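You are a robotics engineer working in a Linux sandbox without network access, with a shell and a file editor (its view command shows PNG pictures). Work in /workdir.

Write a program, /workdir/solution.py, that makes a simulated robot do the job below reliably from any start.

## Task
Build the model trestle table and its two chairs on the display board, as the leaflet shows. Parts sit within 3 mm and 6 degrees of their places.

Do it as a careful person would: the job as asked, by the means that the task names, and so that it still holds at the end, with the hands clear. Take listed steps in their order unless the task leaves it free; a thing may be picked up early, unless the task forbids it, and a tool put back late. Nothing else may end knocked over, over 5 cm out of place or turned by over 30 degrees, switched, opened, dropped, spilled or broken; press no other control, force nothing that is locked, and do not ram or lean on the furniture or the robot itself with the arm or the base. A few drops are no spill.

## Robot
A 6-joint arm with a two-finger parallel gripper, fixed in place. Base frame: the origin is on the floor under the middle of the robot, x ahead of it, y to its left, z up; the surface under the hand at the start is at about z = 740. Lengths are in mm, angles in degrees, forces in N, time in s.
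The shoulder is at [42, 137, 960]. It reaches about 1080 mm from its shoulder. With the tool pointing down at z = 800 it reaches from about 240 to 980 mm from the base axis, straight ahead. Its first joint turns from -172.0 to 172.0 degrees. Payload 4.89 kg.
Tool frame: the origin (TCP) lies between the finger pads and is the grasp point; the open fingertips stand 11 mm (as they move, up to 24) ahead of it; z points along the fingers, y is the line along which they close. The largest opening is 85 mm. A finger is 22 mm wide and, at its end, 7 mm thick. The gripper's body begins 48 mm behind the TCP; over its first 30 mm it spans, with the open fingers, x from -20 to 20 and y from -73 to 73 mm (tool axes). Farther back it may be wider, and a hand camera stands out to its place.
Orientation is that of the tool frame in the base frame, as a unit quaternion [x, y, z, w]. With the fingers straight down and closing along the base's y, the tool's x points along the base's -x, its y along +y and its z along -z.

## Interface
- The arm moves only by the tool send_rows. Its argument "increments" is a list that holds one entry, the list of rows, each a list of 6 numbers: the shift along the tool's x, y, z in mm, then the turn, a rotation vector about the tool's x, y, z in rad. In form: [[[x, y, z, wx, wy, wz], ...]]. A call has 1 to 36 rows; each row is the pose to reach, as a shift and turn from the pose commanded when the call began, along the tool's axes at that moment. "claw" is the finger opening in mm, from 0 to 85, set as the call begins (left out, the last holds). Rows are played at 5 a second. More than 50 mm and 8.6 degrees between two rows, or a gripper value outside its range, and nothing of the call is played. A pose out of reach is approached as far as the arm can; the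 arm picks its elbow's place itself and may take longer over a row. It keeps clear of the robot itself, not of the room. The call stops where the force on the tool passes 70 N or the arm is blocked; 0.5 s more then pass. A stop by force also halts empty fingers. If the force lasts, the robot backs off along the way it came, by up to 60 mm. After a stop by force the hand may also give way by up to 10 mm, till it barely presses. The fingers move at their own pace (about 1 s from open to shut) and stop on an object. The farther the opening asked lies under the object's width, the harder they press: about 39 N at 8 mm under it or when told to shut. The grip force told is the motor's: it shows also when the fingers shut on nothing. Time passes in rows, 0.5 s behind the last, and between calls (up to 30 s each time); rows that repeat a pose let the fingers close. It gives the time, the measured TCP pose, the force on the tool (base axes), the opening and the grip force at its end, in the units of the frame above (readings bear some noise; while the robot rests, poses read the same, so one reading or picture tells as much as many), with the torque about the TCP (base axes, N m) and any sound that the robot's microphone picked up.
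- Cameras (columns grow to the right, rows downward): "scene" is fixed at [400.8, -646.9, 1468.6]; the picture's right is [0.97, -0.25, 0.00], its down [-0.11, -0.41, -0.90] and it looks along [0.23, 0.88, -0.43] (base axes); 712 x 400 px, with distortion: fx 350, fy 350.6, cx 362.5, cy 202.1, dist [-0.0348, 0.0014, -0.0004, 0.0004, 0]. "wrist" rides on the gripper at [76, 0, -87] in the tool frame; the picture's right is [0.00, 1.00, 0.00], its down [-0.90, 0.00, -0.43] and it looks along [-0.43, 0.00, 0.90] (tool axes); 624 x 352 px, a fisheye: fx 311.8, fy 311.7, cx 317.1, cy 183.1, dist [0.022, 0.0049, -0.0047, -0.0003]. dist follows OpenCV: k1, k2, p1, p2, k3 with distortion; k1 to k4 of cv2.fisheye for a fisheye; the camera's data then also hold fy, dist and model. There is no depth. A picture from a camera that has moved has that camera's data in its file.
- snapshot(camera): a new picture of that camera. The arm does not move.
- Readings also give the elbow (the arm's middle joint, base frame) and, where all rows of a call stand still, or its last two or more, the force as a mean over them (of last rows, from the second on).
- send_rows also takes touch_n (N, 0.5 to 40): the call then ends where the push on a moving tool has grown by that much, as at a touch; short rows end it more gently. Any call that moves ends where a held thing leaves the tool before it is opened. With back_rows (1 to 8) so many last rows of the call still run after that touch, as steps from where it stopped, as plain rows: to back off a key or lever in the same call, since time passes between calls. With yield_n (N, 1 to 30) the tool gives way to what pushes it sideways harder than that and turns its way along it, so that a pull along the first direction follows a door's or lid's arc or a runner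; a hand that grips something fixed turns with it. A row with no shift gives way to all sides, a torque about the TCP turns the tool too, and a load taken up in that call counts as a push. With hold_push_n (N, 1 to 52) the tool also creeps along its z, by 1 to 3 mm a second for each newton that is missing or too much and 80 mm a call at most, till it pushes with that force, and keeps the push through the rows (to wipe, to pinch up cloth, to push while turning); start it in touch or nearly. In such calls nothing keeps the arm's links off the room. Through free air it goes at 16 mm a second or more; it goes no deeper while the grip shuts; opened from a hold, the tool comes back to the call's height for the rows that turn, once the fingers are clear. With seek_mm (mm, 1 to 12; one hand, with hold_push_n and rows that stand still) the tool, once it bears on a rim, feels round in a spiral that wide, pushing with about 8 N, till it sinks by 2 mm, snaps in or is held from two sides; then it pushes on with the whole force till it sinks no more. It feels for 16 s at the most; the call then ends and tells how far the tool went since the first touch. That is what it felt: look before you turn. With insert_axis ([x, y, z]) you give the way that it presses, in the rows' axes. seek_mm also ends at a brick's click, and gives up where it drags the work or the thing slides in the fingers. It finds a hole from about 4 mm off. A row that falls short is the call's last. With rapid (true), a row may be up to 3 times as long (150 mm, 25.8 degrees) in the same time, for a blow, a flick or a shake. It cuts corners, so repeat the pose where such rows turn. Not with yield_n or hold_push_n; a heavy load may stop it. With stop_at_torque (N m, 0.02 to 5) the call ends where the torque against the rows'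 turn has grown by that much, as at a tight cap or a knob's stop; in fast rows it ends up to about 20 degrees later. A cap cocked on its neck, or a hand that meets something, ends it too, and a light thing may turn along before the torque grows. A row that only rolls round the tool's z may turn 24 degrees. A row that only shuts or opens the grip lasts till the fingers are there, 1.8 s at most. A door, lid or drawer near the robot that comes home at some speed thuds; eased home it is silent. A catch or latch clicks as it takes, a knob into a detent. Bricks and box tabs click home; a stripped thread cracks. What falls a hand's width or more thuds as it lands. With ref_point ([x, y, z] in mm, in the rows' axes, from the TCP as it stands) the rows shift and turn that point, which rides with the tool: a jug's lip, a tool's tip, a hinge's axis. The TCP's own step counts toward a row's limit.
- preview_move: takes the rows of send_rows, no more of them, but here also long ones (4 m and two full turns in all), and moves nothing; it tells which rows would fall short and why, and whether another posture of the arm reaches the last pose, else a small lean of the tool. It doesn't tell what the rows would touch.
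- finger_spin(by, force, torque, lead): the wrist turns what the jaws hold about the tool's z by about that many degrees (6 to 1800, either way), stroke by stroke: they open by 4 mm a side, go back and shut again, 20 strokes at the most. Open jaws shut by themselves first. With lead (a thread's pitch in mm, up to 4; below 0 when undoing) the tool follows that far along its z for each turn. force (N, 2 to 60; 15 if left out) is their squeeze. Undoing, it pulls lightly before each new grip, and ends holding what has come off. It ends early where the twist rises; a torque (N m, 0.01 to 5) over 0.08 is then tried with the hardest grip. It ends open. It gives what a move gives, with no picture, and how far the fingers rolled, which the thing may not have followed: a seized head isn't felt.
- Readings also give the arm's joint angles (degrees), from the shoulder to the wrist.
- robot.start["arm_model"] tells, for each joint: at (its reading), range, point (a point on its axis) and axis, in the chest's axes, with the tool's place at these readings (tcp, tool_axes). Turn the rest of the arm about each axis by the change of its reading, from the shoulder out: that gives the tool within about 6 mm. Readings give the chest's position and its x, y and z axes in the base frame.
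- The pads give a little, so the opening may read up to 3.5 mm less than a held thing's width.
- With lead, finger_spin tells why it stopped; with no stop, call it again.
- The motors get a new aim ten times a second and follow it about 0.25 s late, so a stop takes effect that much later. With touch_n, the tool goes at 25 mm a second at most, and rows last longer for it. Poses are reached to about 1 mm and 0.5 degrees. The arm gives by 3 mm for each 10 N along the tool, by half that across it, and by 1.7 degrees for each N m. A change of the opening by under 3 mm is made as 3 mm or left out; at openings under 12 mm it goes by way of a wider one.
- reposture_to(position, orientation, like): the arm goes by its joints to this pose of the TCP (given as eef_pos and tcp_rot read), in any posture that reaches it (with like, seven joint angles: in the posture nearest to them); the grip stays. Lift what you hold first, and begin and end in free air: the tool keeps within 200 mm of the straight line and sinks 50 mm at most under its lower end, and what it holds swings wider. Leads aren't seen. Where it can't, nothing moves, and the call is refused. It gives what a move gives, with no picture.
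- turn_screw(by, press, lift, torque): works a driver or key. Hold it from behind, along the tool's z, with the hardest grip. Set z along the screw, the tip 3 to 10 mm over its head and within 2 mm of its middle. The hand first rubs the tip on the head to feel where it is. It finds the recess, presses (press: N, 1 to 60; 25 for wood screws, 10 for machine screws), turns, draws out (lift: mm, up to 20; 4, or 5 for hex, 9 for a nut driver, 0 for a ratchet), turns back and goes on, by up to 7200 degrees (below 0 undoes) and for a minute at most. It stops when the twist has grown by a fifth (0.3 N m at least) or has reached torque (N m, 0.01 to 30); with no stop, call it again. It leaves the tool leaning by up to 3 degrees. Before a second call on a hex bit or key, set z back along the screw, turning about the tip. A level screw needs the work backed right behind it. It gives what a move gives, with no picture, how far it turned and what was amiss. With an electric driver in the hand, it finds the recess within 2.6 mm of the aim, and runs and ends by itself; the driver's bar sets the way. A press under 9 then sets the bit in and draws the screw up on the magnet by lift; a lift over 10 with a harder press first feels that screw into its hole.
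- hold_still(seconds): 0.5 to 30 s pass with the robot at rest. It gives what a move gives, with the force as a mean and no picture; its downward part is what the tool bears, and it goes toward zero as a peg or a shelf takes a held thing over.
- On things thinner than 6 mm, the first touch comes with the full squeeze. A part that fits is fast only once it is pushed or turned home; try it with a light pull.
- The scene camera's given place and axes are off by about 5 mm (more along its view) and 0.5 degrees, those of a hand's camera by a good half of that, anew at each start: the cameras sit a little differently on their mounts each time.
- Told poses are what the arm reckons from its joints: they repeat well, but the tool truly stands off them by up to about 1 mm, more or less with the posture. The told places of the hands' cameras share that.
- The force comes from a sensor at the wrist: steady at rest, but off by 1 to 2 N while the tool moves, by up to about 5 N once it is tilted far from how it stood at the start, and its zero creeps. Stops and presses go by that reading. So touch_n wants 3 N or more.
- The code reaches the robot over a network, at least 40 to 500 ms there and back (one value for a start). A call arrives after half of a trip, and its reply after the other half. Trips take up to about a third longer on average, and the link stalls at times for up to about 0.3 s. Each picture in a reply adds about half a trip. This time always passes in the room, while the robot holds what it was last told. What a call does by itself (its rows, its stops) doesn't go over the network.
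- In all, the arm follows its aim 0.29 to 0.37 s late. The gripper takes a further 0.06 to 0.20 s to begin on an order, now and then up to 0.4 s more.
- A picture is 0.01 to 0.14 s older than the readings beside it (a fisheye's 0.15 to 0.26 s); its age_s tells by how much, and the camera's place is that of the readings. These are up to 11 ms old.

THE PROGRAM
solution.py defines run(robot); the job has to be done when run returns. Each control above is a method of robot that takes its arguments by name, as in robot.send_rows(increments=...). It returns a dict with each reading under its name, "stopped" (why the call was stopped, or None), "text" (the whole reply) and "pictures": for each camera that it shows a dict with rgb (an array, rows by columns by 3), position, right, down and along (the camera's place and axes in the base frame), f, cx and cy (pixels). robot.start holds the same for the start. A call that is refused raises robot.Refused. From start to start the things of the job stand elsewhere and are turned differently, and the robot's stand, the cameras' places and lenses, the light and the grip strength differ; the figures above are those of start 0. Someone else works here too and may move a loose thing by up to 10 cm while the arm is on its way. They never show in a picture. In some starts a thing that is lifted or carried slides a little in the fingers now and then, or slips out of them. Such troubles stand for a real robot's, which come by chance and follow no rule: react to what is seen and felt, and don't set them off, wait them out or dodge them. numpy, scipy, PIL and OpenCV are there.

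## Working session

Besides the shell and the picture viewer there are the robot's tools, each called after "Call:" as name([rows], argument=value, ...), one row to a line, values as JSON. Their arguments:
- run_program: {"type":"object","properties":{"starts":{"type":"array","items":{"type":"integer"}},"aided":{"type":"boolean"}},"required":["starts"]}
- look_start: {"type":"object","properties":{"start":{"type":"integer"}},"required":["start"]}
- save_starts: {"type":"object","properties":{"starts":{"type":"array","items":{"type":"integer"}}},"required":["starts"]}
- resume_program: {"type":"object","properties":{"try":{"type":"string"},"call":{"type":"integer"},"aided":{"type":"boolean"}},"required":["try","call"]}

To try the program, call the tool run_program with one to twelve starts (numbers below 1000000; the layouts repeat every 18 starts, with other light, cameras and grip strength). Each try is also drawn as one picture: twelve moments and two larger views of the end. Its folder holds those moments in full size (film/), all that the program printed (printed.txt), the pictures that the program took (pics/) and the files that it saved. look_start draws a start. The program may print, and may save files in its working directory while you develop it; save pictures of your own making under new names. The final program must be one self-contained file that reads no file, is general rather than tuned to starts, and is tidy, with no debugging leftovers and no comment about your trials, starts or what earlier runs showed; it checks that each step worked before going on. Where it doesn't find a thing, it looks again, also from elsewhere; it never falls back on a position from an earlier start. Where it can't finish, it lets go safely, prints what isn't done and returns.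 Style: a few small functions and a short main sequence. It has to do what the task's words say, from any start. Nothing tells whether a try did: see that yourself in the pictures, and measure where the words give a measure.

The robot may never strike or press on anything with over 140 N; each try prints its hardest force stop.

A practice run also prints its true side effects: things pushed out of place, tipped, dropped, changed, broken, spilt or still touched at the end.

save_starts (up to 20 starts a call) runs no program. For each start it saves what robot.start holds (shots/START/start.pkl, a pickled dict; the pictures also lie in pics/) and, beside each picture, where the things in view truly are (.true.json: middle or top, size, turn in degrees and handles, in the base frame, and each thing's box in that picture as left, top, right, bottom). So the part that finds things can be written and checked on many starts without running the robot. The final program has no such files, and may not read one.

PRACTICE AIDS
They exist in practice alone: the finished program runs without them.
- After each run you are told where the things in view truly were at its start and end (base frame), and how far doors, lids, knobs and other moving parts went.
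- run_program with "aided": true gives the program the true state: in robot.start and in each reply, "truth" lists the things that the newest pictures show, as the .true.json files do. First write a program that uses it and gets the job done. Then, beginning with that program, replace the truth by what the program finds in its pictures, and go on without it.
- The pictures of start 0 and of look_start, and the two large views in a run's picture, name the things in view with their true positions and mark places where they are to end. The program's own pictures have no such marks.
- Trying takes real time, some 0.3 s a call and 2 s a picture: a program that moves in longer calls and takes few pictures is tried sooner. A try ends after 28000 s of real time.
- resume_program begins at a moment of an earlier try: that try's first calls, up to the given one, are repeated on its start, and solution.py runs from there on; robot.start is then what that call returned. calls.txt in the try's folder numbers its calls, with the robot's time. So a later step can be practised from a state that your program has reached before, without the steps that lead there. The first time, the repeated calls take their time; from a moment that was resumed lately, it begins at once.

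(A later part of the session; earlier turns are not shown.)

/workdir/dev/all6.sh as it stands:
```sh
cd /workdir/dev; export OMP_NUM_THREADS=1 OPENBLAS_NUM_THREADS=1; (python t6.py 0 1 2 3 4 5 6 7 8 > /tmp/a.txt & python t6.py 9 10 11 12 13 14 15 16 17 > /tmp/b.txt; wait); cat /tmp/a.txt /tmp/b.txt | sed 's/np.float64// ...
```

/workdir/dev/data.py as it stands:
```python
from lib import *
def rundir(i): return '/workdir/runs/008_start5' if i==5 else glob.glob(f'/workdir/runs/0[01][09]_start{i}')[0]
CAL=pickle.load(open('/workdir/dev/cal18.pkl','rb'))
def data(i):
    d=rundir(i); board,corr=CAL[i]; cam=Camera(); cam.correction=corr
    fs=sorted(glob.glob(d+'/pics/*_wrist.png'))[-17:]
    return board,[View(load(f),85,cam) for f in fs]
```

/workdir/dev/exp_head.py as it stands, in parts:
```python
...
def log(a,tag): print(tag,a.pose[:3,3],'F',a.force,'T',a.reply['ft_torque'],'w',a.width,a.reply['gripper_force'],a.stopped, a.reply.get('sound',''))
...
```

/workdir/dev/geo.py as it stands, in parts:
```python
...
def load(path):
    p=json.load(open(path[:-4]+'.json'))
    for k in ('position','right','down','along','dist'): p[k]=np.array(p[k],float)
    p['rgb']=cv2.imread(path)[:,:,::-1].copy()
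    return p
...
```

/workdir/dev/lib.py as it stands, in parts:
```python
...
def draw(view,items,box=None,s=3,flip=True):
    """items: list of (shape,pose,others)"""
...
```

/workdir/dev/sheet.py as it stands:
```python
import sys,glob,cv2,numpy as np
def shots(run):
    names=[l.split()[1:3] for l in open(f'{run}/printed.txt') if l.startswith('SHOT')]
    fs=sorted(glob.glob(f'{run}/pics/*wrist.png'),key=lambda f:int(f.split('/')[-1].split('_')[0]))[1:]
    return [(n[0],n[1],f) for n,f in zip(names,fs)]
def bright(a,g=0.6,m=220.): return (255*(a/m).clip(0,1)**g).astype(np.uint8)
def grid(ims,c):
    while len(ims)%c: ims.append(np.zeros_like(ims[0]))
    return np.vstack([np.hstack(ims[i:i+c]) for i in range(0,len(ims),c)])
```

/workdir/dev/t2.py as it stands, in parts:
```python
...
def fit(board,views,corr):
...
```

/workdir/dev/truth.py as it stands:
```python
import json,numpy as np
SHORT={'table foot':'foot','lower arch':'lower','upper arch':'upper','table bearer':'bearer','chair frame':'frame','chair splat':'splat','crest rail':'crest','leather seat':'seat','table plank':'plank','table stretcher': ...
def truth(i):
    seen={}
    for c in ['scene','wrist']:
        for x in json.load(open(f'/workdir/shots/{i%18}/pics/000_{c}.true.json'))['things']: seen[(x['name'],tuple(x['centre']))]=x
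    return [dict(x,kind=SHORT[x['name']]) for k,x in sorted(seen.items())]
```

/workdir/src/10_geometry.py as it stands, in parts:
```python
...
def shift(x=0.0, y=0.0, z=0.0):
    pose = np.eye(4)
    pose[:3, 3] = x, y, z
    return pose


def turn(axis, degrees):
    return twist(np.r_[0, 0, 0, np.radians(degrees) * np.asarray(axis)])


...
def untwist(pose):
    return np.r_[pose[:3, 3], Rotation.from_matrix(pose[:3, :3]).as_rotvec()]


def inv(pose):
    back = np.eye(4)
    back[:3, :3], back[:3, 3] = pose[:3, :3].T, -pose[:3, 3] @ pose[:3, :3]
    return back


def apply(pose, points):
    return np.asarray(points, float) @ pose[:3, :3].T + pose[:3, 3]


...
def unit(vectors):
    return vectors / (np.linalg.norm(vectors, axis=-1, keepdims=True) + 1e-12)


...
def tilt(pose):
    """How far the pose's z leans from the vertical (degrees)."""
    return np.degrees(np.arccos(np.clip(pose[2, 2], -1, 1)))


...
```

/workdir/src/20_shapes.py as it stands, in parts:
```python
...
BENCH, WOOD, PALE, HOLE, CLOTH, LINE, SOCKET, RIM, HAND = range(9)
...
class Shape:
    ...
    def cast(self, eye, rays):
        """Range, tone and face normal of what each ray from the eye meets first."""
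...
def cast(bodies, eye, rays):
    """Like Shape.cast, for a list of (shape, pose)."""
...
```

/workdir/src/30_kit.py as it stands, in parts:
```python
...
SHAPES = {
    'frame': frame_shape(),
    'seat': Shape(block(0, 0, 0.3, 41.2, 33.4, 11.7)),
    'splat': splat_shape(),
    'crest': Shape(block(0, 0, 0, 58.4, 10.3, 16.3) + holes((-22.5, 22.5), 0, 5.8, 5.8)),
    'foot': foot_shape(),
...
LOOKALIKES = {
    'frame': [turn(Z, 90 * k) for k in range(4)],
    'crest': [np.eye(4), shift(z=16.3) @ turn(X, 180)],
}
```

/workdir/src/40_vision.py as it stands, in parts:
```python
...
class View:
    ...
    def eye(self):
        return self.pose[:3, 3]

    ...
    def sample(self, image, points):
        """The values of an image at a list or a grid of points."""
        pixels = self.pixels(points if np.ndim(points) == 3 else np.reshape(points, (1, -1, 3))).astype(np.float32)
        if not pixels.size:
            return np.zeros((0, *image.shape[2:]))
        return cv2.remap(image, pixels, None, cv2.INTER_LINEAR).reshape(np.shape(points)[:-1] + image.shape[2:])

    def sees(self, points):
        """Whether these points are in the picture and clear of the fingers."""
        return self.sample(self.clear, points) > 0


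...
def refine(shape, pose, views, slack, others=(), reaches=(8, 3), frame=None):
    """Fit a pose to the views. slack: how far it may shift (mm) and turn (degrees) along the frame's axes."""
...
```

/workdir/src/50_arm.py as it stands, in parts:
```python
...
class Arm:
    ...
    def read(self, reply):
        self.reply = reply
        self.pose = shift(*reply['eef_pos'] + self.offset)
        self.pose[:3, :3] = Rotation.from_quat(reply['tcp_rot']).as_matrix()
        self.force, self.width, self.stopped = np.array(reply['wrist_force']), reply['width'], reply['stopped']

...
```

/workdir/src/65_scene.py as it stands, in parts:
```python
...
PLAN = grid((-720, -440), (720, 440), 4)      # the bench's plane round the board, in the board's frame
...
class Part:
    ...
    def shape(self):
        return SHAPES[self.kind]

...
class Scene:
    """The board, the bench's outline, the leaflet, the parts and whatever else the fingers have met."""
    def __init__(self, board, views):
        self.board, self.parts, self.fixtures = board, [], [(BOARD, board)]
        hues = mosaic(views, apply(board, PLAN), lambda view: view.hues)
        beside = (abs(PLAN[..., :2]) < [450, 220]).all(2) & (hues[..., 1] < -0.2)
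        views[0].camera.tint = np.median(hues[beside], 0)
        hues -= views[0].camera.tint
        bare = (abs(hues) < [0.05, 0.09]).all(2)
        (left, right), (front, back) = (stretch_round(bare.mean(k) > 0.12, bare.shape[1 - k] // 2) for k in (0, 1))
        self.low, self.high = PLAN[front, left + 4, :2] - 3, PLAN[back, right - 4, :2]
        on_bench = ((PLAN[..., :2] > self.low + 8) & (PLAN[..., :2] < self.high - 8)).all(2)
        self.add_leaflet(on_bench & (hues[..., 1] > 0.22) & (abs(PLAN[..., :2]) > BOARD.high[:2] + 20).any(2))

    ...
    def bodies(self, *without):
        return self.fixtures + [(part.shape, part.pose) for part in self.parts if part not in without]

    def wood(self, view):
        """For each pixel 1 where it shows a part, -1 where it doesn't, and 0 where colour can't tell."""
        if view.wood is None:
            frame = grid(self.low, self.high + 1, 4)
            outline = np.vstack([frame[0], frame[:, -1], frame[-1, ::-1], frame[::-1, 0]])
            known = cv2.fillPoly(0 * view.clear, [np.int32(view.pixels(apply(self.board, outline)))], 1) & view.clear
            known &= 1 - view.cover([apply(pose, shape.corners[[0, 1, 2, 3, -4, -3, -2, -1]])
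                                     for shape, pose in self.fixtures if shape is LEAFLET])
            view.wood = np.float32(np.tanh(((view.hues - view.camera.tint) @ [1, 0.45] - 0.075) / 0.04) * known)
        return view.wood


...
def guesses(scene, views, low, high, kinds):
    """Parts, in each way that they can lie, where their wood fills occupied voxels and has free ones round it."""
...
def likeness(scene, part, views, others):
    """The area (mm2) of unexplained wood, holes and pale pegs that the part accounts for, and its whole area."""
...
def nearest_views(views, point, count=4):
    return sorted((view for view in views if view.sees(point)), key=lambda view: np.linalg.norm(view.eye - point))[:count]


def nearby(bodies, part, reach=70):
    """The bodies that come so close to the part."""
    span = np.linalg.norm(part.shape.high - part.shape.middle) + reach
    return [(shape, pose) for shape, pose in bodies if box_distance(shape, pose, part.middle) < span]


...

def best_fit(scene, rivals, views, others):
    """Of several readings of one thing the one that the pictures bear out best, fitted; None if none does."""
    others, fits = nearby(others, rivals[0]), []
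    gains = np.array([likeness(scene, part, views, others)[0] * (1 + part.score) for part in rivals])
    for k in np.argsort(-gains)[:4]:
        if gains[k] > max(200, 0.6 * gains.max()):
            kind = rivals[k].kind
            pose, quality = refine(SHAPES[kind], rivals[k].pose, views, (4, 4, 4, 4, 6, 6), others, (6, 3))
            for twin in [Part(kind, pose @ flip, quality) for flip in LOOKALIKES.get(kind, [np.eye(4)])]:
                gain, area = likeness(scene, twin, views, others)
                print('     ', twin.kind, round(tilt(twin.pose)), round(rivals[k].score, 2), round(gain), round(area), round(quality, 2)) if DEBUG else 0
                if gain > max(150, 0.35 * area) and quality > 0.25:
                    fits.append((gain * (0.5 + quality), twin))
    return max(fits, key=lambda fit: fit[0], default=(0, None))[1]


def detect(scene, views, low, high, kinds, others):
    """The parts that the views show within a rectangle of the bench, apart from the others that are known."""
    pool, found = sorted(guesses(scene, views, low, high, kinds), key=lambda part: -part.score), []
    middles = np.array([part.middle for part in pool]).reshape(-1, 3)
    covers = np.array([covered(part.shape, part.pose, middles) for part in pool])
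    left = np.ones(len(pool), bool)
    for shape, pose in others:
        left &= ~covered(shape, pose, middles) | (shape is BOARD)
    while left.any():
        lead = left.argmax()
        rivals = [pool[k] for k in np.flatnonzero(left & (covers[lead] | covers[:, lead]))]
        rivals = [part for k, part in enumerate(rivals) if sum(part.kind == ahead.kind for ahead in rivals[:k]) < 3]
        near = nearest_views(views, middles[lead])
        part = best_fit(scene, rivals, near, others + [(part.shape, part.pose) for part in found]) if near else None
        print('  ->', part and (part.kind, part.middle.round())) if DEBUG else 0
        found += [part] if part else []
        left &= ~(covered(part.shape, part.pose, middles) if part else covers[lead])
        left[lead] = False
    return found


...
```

```bash
cd /workdir/dev && cat > t9.py <<'E'
import lib
from data import *
from truth import truth
lib.DEBUG=1
i=int(sys.argv[1]); board,views=data(i); views=views[7:]; sc=Scene(board,views); ims=[]
for x in truth(i):
    if x['kind'] in sys.argv[2:]:
        k=x['kind']; pose=shift(*x['centre'])@turn(Z,x['yaw']+90*(k in('foot','lower','upper','bearer')))@shift(*-SHAPES[k].middle)
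        near=nearest_views(views,np.array(x['centre'])); p=Part(k,pose)
        q=refine(SHAPES[k],pose,near,(4,4,4,4,6,6),[],(6,3))
        print(k,likeness(sc,p,near,[]),likeness(sc,Part(k,q[0]),near,[]),round(q[1],2),untwist(inv(pose)@q[0])*[1,1,1,57,57,57])
        c=apply(inv(board),x['centre'])[:2]
        G=sorted(guesses(sc,views,c-60,c+60,list(SHAPES)),key=lambda p:-p.score)
        print([(g.kind,round(tilt(g.pose)),round(float(g.score),2),round(likeness(sc,g,near,[])[0])) for g in G[:8]])
        for v in near: ims.append(draw(v,[(SHAPES[k],q[0],[])],(80,60),5))
cv2.imwrite('/tmp/o.png',tile(ims,4))
E
python t9.py 5 lower upper splat
```

```text
splat [257.83 869.26] [280.01 888.86] 0.56 [1.15 0.22 0.55 0.52 0.39 0.24]
[('lower', 0, 1.73, -122), ('upper', 16, 1.61, -35), ('splat', 0, 1.55, 232), ('splat', 0, 1.54, 261), ('upper', 16, 1.52, 31), ('upper', 0, 1.52, 20), ('crest', 0, 1.51, 74), ('seat', 0, 1.41, -495)]
splat [173.53 867.79] [202.23 861.91] 0.58 [ 1.92  0.15  0.34  0.41 -0.52  0.05]
[('lower', 0, 1.68, -189), ('upper', 16, 1.6, -119), ('crest', 0, 1.53, 3), ('upper', 0, 1.51, -57), ('splat', 0, 1.43, 178), ('splat', 0, 1.43, 169), ('upper', 16, 1.42, -57), ('lower', 0, 1.37, -208)]
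lower [320.9  974.12] [322.09 975.1 ] 0.74 [-0.65 -0.58 -1.14  0.   -0.02 -0.09]
[('lower', 0, 1.75, 284), ('crest', 0, 1.73, 227), ('crest', 0, 1.51, 184), ('crest', 90, 1.47, 140), ('upper', 0, 1.43, -55), ('crest', 0, 1.36, 275), ('crest', 90, 1.35, 90), ('crest', 0, 1.34, 287)]
lower [ 266.52 1118.67] [ 297.02 1107.4 ] 0.71 [-1.57 -0.18 -1.69 -0.5  -0.24  0.29]
[('lower', 0, 1.74, 270), ('crest', 90, 1.62, 164), ('seat', 0, 1.58, -274), ('crest', 90, 1.58, 145), ('seat', 0, 1.56, -199), ('lower', 90, 1.51, -44), ('upper', 90, 1.5, 40), ('lower', 90, 1.48, 15)]
upper [ 238.37 1118.67] [ 254.47 1118.67] 0.76 [ 0.58 -1.27 -1.65  0.3  -0.98  0.4 ]
[('upper', 0, 1.7, 87), ('crest', 0, 1.63, 234), ('upper', 16, 1.59, 128), ('crest', 0, 1.57, 155), ('seat', 0, 1.49, -237), ('upper', 16, 1.47, 158), ('seat', 0, 1.4, -204), ('crest', 90, 1.37, 148)]
upper [ 151.93 1147.09] [ 202.23 1147.58] 0.8 [ 0.12 -2.41 -1.85 -0.43 -0.77  0.3 ]
[('upper', 0, 1.63, 142), ('upper', 16, 1.6, 176), ('crest', 0, 1.48, 208), ('seat', 0, 1.44, -234), ('upper', 16, 1.44, 137), ('crest', 0, 1.42, 118), ('seat', 0, 1.4, -213), ('crest', 90, 1.32, 126)]
```

View /tmp/o.png

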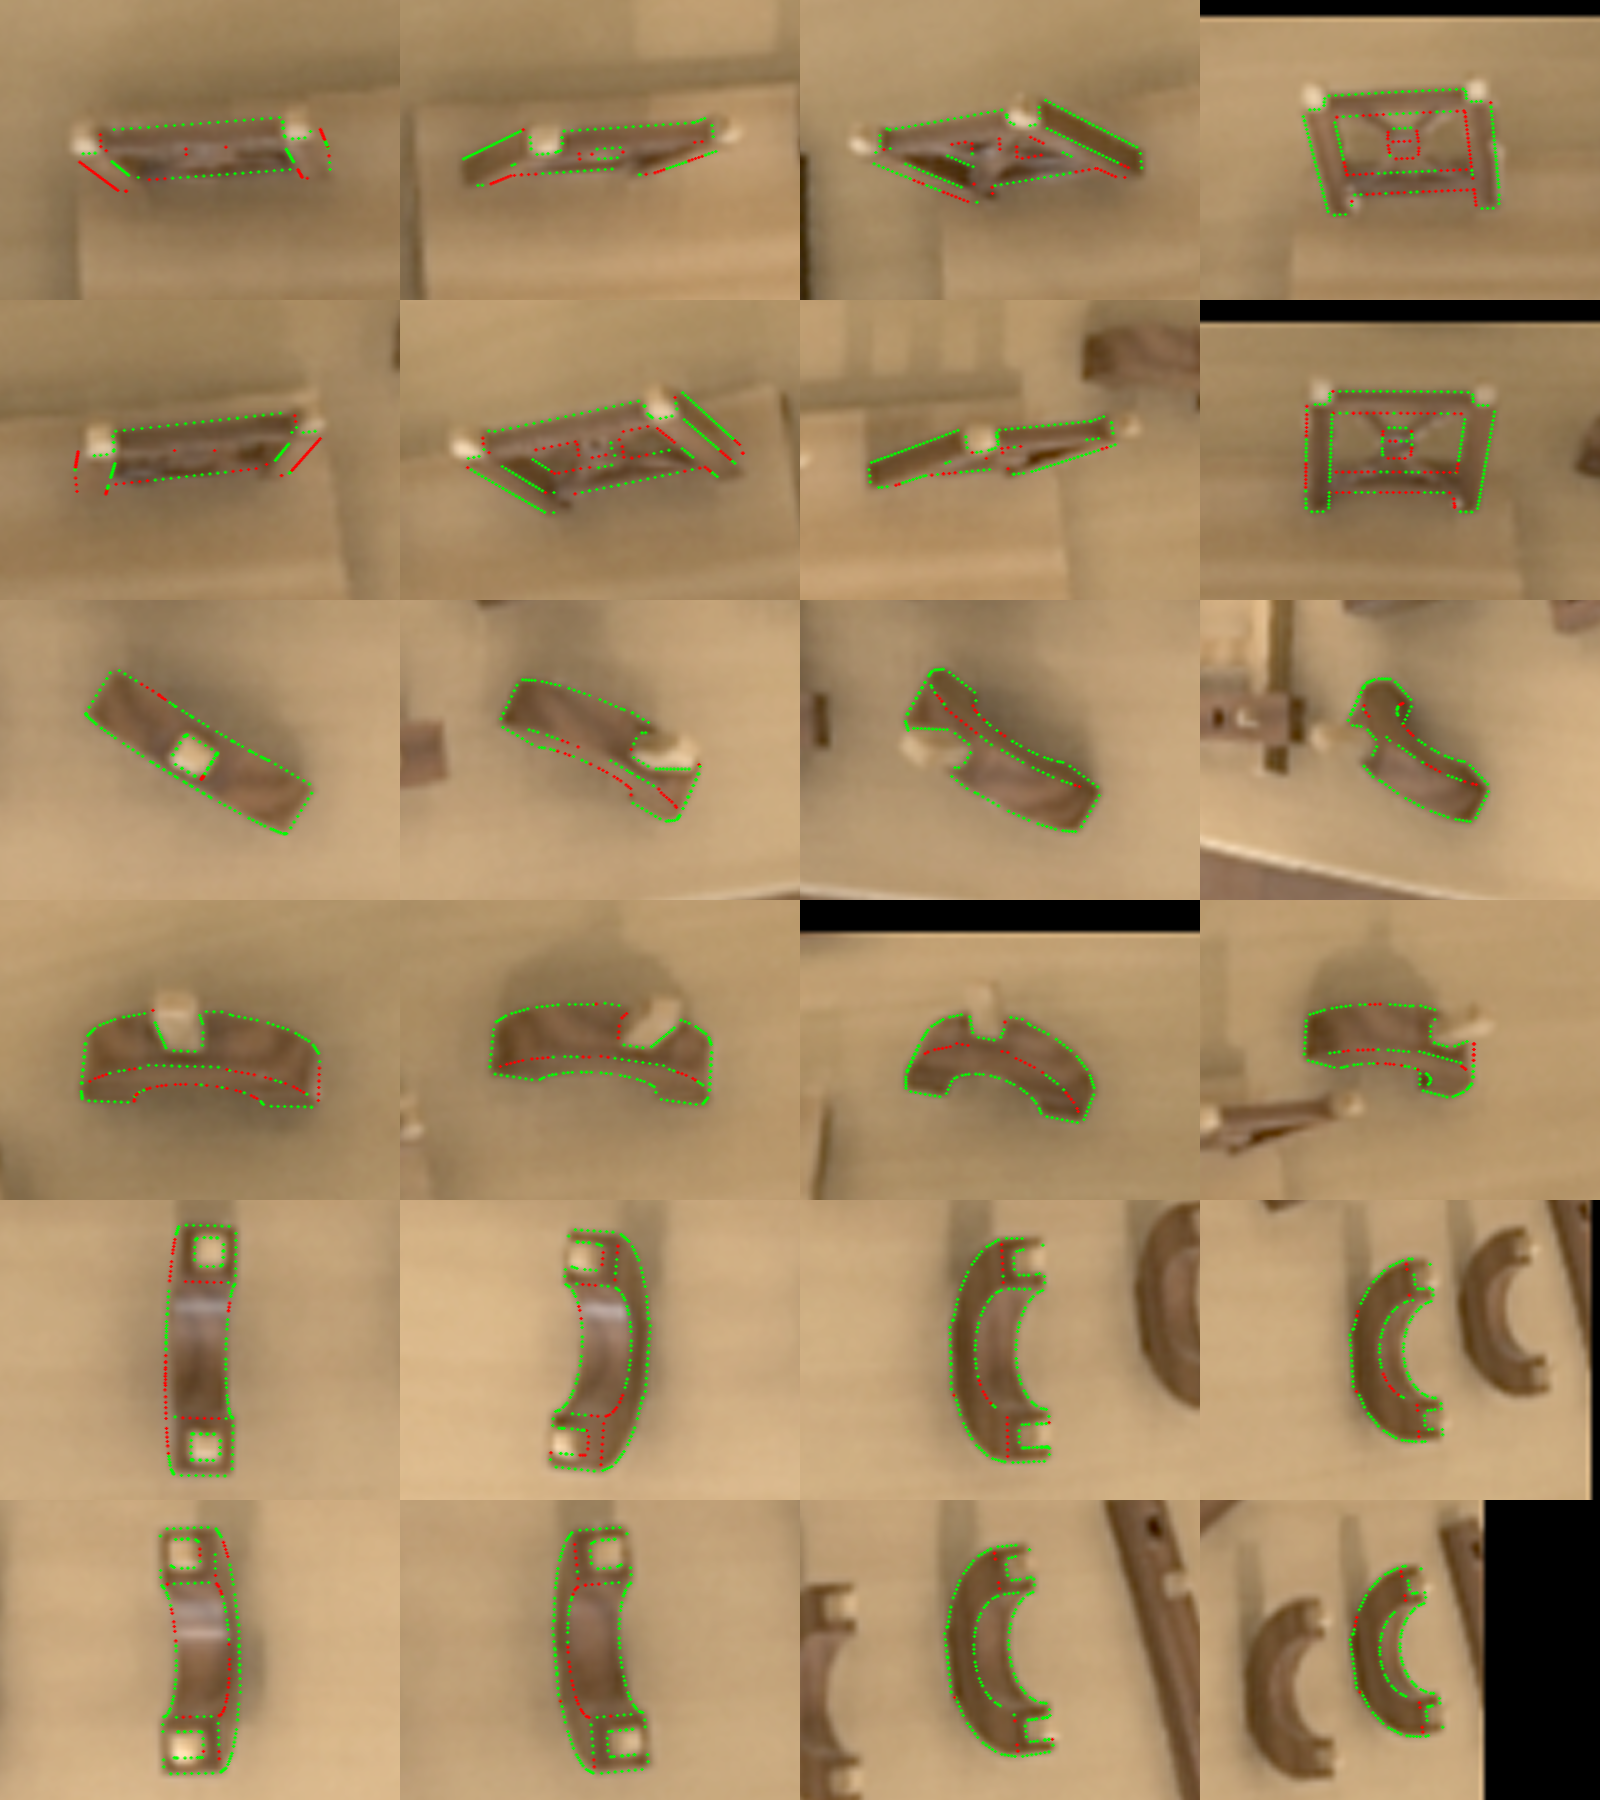

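```bash
cd /workdir/dev && cat > t10.py <<'E'
from data import *
from truth import truth
from scipy.optimize import minimize
F=[];Lb=[];Wt=[];Gp=[]
rng=np.random.default_rng(0)
for i in (0,1,3,5,9,11,13,15,16):
    board,views=data(i); views=views[7:]; sc=Scene(board,views); bodies=[]; skip=[]
    for k,p,s in pickle.load(open(f'/tmp/parts{i}.pkl','rb')):
        if k in('plank','stretcher'): bodies.append((SHAPES[k],p))
    for x in truth(i):
        k=x['kind']; pose=shift(*x['centre'])@turn(Z,x['yaw']+90*(k in('foot','lower','upper','bearer')))@shift(*-SHAPES[k].middle)
        if x['tilt']>3 or k=='splat': skip.append(np.array(x['centre'])); continue
        bodies.append((SHAPES[k],refine(SHAPES[k],pose,nearest_views(views,np.array(x['centre'])),(4,4,4,1,1,2),[],(4,3))[0]))
    for v in views:
        pts=apply(board,np.c_[rng.uniform(sc.low,sc.high,(60000,2)),np.zeros(60000)])
        pts=pts[np.linalg.norm(pts-v.eye,axis=1)<560]; rays=unit(pts-v.eye)
        ok=abs(v.sample(sc.wood(v),pts))>1e-3; ok&=v.sees(pts)
        for c in skip: ok&=np.linalg.norm(np.cross(rays,c-v.eye),axis=1)>70
        pts,rays=pts[ok],rays[ok]; tone=cast(bodies,v.eye,rays)[1]
        g=np.log(v.grey+5); dark=cv2.blur(cv2.morphologyEx(g,cv2.MORPH_CLOSE,np.ones((25,25))),(15,15))-g
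        f=np.c_[v.sample(v.hues,pts)-v.camera.tint,v.sample(dark,pts)]
        big=cast(bodies[:4],v.eye,rays)[1]!=BENCH
        keep=(tone!=HOLE)&((tone==WOOD)&(~big|(rng.random(len(tone))<.2))|(tone!=WOOD)&(rng.random(len(tone))<.3))
        F.append(f[keep]);Lb.append(tone[keep]==WOOD)
F=np.vstack(F);Lb=np.hstack(Lb); print(F.shape,Lb.mean())
pickle.dump((F,Lb),open('/tmp/fl.pkl','wb'))
for name,A in (('hue',np.c_[F[:,:2],np.ones(len(F))]),('hue+dark',np.c_[F,np.ones(len(F))]),('hue+darkclip',np.c_[F[:,:2],F[:,2].clip(0,.5),np.ones(len(F))])):
    y=2.*Lb-1
    r=minimize(lambda w:(np.logaddexp(0,-y*(A@w)).mean(),-(A*(y/(1+np.exp(y*(A@w))))[:,None]).mean(0)),np.zeros(A.shape[1]),jac=True)
    p=A@r.x>0; print(name,r.x.round(1),(r.x/r.x[0]).round(3).tolist(),'miss',(~p[Lb]).mean().round(3),'false',(p[~Lb]).sum()/Lb.sum())
E
python t10.py
```

```text
Traceback (most recent call last):
  File "/workdir/dev/t10.py", line 17, in <module>
    ok=abs(v.sample(sc.wood(v),pts))>1e-3; ok&=v.sees(pts)
           ~~~~~~~~^^^^^^^^^^^^^^^^
  File "src/40_vision.py", line 92, in sample
cv2.error: OpenCV(4.12.0) /io/opencv/modules/imgproc/src/imgwarp.cpp:1713: error: (-215:Assertion failed) dst.cols < SHRT_MAX && dst.rows < SHRT_MAX && src.cols < SHRT_MAX && src.rows < SHRT_MAX in function 'remap'
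```

```bash
cd /workdir/dev && sed -i 's/60000/30000/g' t10.py && python t10.py
```

```text
(220939, 3) 0.17973739357922322
hue [85.9 24.  -4.7] [1.0, 0.28, -0.055] miss 0.059 false 0.0391579159426859
hue+dark [78.3 26.5  2.6 -5.1] [1.0, 0.338, 0.033, -0.066] miss 0.054 false 0.041424290498854224
hue+darkclip [76.9 24.9  4.3 -5.4] [1.0, 0.324, 0.056, -0.071] miss 0.052 false 0.042406386139860495
```

```bash
cd /workdir && sed -i 's/@ \[1, 0.45\] - 0.075) \/ 0.04)/@ [1, 0.3] - 0.055) \/ 0.025)/' src/65_scene.py && sed -i 's/gain > max(150, 0.35 \* area)/gain > max(150, 0.25 * area)/' src/65_scene.py && bash dev/all6.sh
```

```text
0 23 t 11.3 minq 0.43
    seat [916, 183, 747.0] 0 -> seat 5 dyaw -88 tilt 14 0.43
    extra [('crest', ([ 185., -271.,    8.]), (0.44)), ('crest', ([  58., -271.,    8.]), (0.44)), ('crest', ([ -57., -271.,    9.]), (0.43))] 7
1 20 t 11.3 minq 0.27
    splat [772, 479, 776.0] 0 -> crest 31 dyaw -6 tilt 92 0.27
    bearer [287, 469, 748.0] 0 -> bearer 6 dyaw 7 tilt 86 0.48
    extra [('crest', ([237.,  99.,   7.]), (0.27))] 5
2 20 t 11.9 minq 0.44
3 20 t 12.1 minq 0.26
    seat [867, 33, 747.0] 0 -> seat 5 dyaw -73 tilt 8 0.26
    bearer [463, 272, 760.0] 0 -> foot 7 dyaw -37 tilt 84 0.39
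    upper [563, 137, 759.0] 0 -> bearer 210 dyaw -13 tilt 97 0.48
    extra [('bearer', ([  32., -266.,    8.]), (0.48))] 5
4 21 t 12.2 minq 0.25
    splat [624, -557, 776.0] 0 -> crest 21 dyaw 6 tilt 88 0.25
    splat [691, -489, 776.0] 0 -> crest 102 dyaw 6 tilt 88 0.25
    extra [('crest', ([336.,  91.,  16.]), (0.25)), ('crest', ([ 604., -168.,    7.]), (0.46)), ('crest', ([604.,  18.,   6.]), (0.45))] 7
5 20 t 11.3 minq 0.49
6 23 t 11.7 minq 0.44
    extra [('bearer', ([ 170., -266.,    8.]), (0.47)), ('crest', ([  38., -271.,    9.]), (0.45)), ('crest', ([ 286., -271.,   10.]), (0.44))] 7
7 20 t 10.9 minq 0.41
8 18 t 11.2 minq 0.28
    crest [603, 231, 748.0] 0 -> seat 89 dyaw -5 tilt 1 0.81
    seat [858, 295, 747.0] 0 -> foot 34 dyaw -34 tilt 91 0.28
    lower [779, 601, 766.0] 0 -> crest 22 dyaw -43 tilt 89 0.42
    foot [473, 312, 750.0] 0 -> stretcher 48 dyaw 0 tilt 2 0.42
    upper [908, 298, 760.0] 18 -> foot 20 dyaw -81 tilt 91 0.28
    extra [('crest', ([155., 180.,   5.]), (0.42)), ('foot', ([451.,  43.,   9.]), (0.28))] 7
9 20 t 10.1 minq 0.32
    splat [790, 459, 776.0] 0 -> crest 18 dyaw 1 tilt 4 0.32
    extra [('crest', ([210.,  89.,  18.]), (0.32))] 5
10 20 t 11.0 minq 0.35
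    seat [981, 316, 747.0] 0 -> seat 7 dyaw -14 tilt 2 0.35
11 20 t 11.3 minq 0.46
12 22 t 11.8 minq 0.38
    bearer [401, 354, 760.0] 0 -> foot 9 dyaw -30 tilt 85 0.43
    extra [('crest', ([  63., -271.,    8.]), (0.45)), ('crest', ([ 176., -271.,    9.]), (0.43))] 6
13 22 t 12.2 minq 0.44
    crest [917, 115, 748.0] 0 -> crest 2 dyaw 0 tilt 98 0.61
    extra [('bearer', ([  26., -266.,    8.]), (0.51)), ('bearer', ([ 127., -266.,    8.]), (0.48))] 6
14 21 t 11.1 minq 0.31
    extra [('bearer', ([ 608., -105.,    7.]), (0.31))] 5
15 22 t 11.4 minq 0.41
    extra [('bearer', ([ 138., -266.,    8.]), (0.49)), ('crest', ([  39., -271.,    9.]), (0.43))] 6
16 19 t 9.6 minq 0.39
    splat [737, 373, 776.0] 0 -> upper 58 dyaw -73 tilt 0 0.62
    bearer [400, 222, 748.0] 0 -> foot 11 dyaw -17 tilt 96 0.44
17 20 t 11.0 minq 0.26
    splat [763, 502, 776.0] 0 -> upper 13 dyaw -19 tilt 86 0.26
    splat [831, 434, 776.0] 0 -> crest 20 dyaw 0 tilt 93 0.31
    extra [('crest', ([314., 105.,  17.]), (0.31))] 5
```

```bash
cd /workdir && python - <<'E'
s=open('src/65_scene.py').read()
s=s.replace("PLAN[front, left + 4, :2] - 3, PLAN[back, right - 4, :2]","PLAN[front + 1, left + 5, :2], PLAN[back, right - 6, :2]")
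old=s[s.index("def best_fit"):s.index("def detect(")]
new='''def best_fit(scene, rivals, views, others):
    """Of several readings of one thing the one that the pictures bear out best, fitted; None if none does."""
    others, fits, tried = nearby(others, rivals[0]), [], []
    gains = np.array([likeness(scene, part, views, others)[0] for part in rivals])
    for rival in [rivals[k] for k in np.argsort(-gains) if gains[k] > max(50, 0.25 * gains.max())]:
        if len(tried) == 7 or tried.count(rival.kind) == 2:
            continue
        tried.append(rival.kind)
        pose, quality = refine(rival.shape, rival.pose, views, (4, 4, 4, 4, 6, 6), others, (6, 3))
        for flip in [np.eye(4)] + LOOKALIKES.get(rival.kind, []) * int(quality > 0.25):
            twin = Part(rival.kind, *refine(rival.shape, pose @ flip, views, (2, 2, 2, 4, 4, 4), others, (3,)))
            gain, area = likeness(scene, twin, views, others)
            print('     ', twin.kind, round(tilt(twin.pose)), round(rival.score, 2), round(gain), round(area), round(twin.score, 2)) if DEBUG else 0
            if gain > max(150, 0.25 * area) and twin.score > 0.33:
                fits.append((gain * twin.score, twin))
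    return max(fits, key=lambda fit: fit[0], default=(0, None))[1]


'''
s=s.replace(old,new)
open('src/65_scene.py','w').write(s)
s=open('src/30_kit.py').read()
s=s.replace("[turn(Z, 90 * k) for k in range(4)]","[turn(Z, 90 * k) for k in (1, 2, 3)],\n    'seat': [turn(Z, 90)]").replace("[np.eye(4), shift(z=16.3) @ turn(X, 180)]","[shift(z=8.15) @ turn(X, 90 * k) @ shift(z=-8.15) for k in (1, 2, 3)]")
open('src/30_kit.py','w').write(s)
E
bash dev/all6.sh
```

```text
0 20 t 20.3 minq 0.45
1 18 t 18.4 minq 0.48
    splat [772, 479, 776.0] 0 -> upper 58 dyaw 31 tilt 1 0.69
    bearer [287, 469, 748.0] 0 -> bearer 69 dyaw 33 tilt 9 0.65
2 20 t 20.0 minq 0.34
    splat [795, 458, 776.0] 0 -> crest 24 dyaw -6 tilt 6 0.34
    extra [('crest', ([214.,  96.,  14.]), (0.34))] 5
3 20 t 19.7 minq 0.39
    lower [961, 357, 766.0] 0 -> crest 21 dyaw 5 tilt 88 0.4
    bearer [463, 272, 760.0] 0 -> bearer 5 dyaw 0 tilt 66 0.39
    extra [('crest', ([358., 237.,   5.]), (0.4))] 5
4 19 t 17.9 minq 0.34
    splat [624, -557, 776.0] 0 -> foot 33 dyaw 0 tilt 98 0.34
    splat [691, -489, 776.0] 0 -> foot 68 dyaw 0 tilt 98 0.34
    extra [('foot', ([303.,  88.,  21.]), (0.34))] 5
5 20 t 18.2 minq 0.49
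6 20 t 18.5 minq 0.49
7 20 t 17.9 minq 0.41
8 19 t 18.5 minq 0.52
    seat [858, 295, 747.0] 0 -> upper 52 dyaw -26 tilt 19 0.63
9 19 t 20.7 minq 0.4
    splat [790, 459, 776.0] 0 -> splat 96 dyaw 0 tilt 0 0.54
10 20 t 20.0 minq 0.45
11 20 t 19.2 minq 0.5
12 20 t 19.5 minq 0.39
13 20 t 19.5 minq 0.49
14 20 t 17.9 minq 0.51
15 20 t 18.7 minq 0.38
16 19 t 16.0 minq 0.42
    splat [737, 373, 776.0] 0 -> upper 58 dyaw -73 tilt 0 0.62
    bearer [400, 222, 748.0] 0 -> crest 35 dyaw 79 tilt 91 0.62
    extra [('crest', ([  73., -251.,    5.]), (0.62))] 5
17 19 t 18.0 minq 0.33
    splat [763, 502, 776.0] 0 -> upper 100 dyaw 42 tilt 0 0.68
    splat [831, 434, 776.0] 0 -> crest 21 dyaw -2 tilt 95 0.33
    extra [('crest', ([315., 105.,  16.]), (0.33))] 5
```

```bash
cd /workdir/dev && cat > t9.py <<'E'
import lib
from data import *
from truth import truth
ims=[]
for arg in sys.argv[1:]:
    i,kind,n=arg.split(','); i=int(i)
    board,views=data(i); views=views[7:]; sc=Scene(board,views)
    x=[x for x in truth(i) if x['kind']==kind][int(n)]
    k=x['kind']; pose=shift(*x['centre'])@turn(Z,x['yaw']+90*(k in('foot','lower','upper','bearer')))@shift(*-SHAPES[k].middle)
    near=nearest_views(views,np.array(x['centre'])); p=Part(k,pose)
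    q=refine(SHAPES[k],pose,near,(4,4,4,4,6,6),[],(6,3))
    print(arg,x['centre'],likeness(sc,p,near,[]),likeness(sc,Part(k,q[0]),near,[]),round(q[1],2))
    c=apply(inv(board),x['centre'])[:2]
    G=sorted(guesses(sc,views,c-90,c+90,list(SHAPES)),key=lambda p:-p.score); G=[g for g in G if np.linalg.norm((g.middle-x['centre'])[:2])<25]
    print('   ',[(g.kind,round(tilt(g.pose)),round(float(g.score),2),round(likeness(sc,g,near,[])[0]),round(np.linalg.norm(g.middle-x['centre']))) for n,g in enumerate(G) if n<3 or g.kind==k])
    for v in (near*2)[:4]:
        ims.append(draw(v,[(SHAPES[k],q[0],[])],(100,70),2.4)); rgb=v.rgb; v.rgb=np.repeat((sc.wood(v)[...,None]+1)*110,3,2); ims.append(draw(v,[(SHAPES[k],q[0],[])],(100,70),2.4)); v.rgb=rgb
cv2.imwrite('/tmp/o.png',tile(ims,8))
E
python t9.py 17,splat,0 4,splat,0 9,splat,0 16,splat,0 3,lower,1 1,bearer,0 16,bearer,1 8,seat,1 3,bearer,1
```

```text
17,splat,0 [763.0, 502.0, 776.0] [680.58 976.57] [691.72 973.63] 0.61
    [('upper', 90, 1.68, 356, 16), ('lower', 90, 1.67, 273, 20), ('upper', 90, 1.6, 297, 28)]
4,splat,0 [624.0, -557.0, 776.0] [554.9 833. ] [556.28 776.65] 0.62
    [('lower', 90, 1.54, 0, 20), ('lower', 90, 1.51, -19, 32), ('seat', 0, 1.49, -264, 22)]
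9,splat,0 [790.0, 459.0, 776.0] [560.46 907.97] [594.31 924.63] 0.58
    [('seat', 0, 1.45, -104, 19), ('lower', 90, 1.41, 77, 23), ('lower', 90, 1.41, 31, 21)]
16,splat,0 [737.0, 373.0, 776.0] [351.56 779.1 ] [407.59 786.94] 0.61
    [('lower', 90, 1.46, -153, 21), ('lower', 90, 1.32, -170, 21), ('upper', 0, 1.29, -95, 6)]
3,lower,1 [961.0, 357.0, 766.0] [ 742.62 1173.55] [ 757.32 1167.18] 0.74
    [('lower', 90, 1.75, 482, 22), ('upper', 90, 1.72, 518, 19), ('upper', 90, 1.71, 526, 19), ('lower', 90, 1.64, 531, 24), ('lower', 0, 1.58, 647, 3), ('lower', 90, 1.57, 289, 13), ('lower', 90, 1.5, 264, 9), ('lower', 90, 1.32, 189, 14), ('lower', 0, 1.2, 454, 15)]
1,bearer,0 [287.0, 469.0, 748.0] [135.21 430.22] [139.05 419.93] 0.57
    [('crest', 0, 1.21, -50, 7), ('bearer', 90, 1.08, -20, 18), ('bearer', 90, 1.07, 71, 0), ('bearer', 90, 1.06, -10, 18)]
16,bearer,1 [400.0, 222.0, 748.0] [529.96 939.33] [589.21 923.65] 0.56
    [('crest', 0, 1.36, 319, 25), ('crest', 0, 1.32, 351, 19), ('foot', 90, 1.3, 489, 9), ('bearer', 90, 1.18, 277, 0), ('bearer', 90, 1.11, 401, 12)]
8,seat,1 [858.0, 295.0, 747.0] [1391.75 1412.18] [1403.07 1412.67] 0.76
    [('lower', 90, 1.71, 680, 9), ('seat', 0, 1.54, 895, 7), ('seat', 0, 1.53, 920, 12)]
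3,bearer,1 [463.0, 272.0, 760.0] [1565.21 1815.45] [1589.08 1781.15] 0.64
    [('bearer', 90, 1.76, 822, 4), ('foot', 0, 1.75, 739, 7), ('foot', 90, 1.74, 943, 13), ('bearer', 90, 1.62, 759, 12), ('bearer', 90, 1.56, 544, 3), ('bearer', 0, 1.53, 854, 10), ('bearer', 0, 1.5, 713, 18), ('bearer', 0, 1.46, 1089, 11), ('bearer', 90, 1.4, 742, 12)]
```

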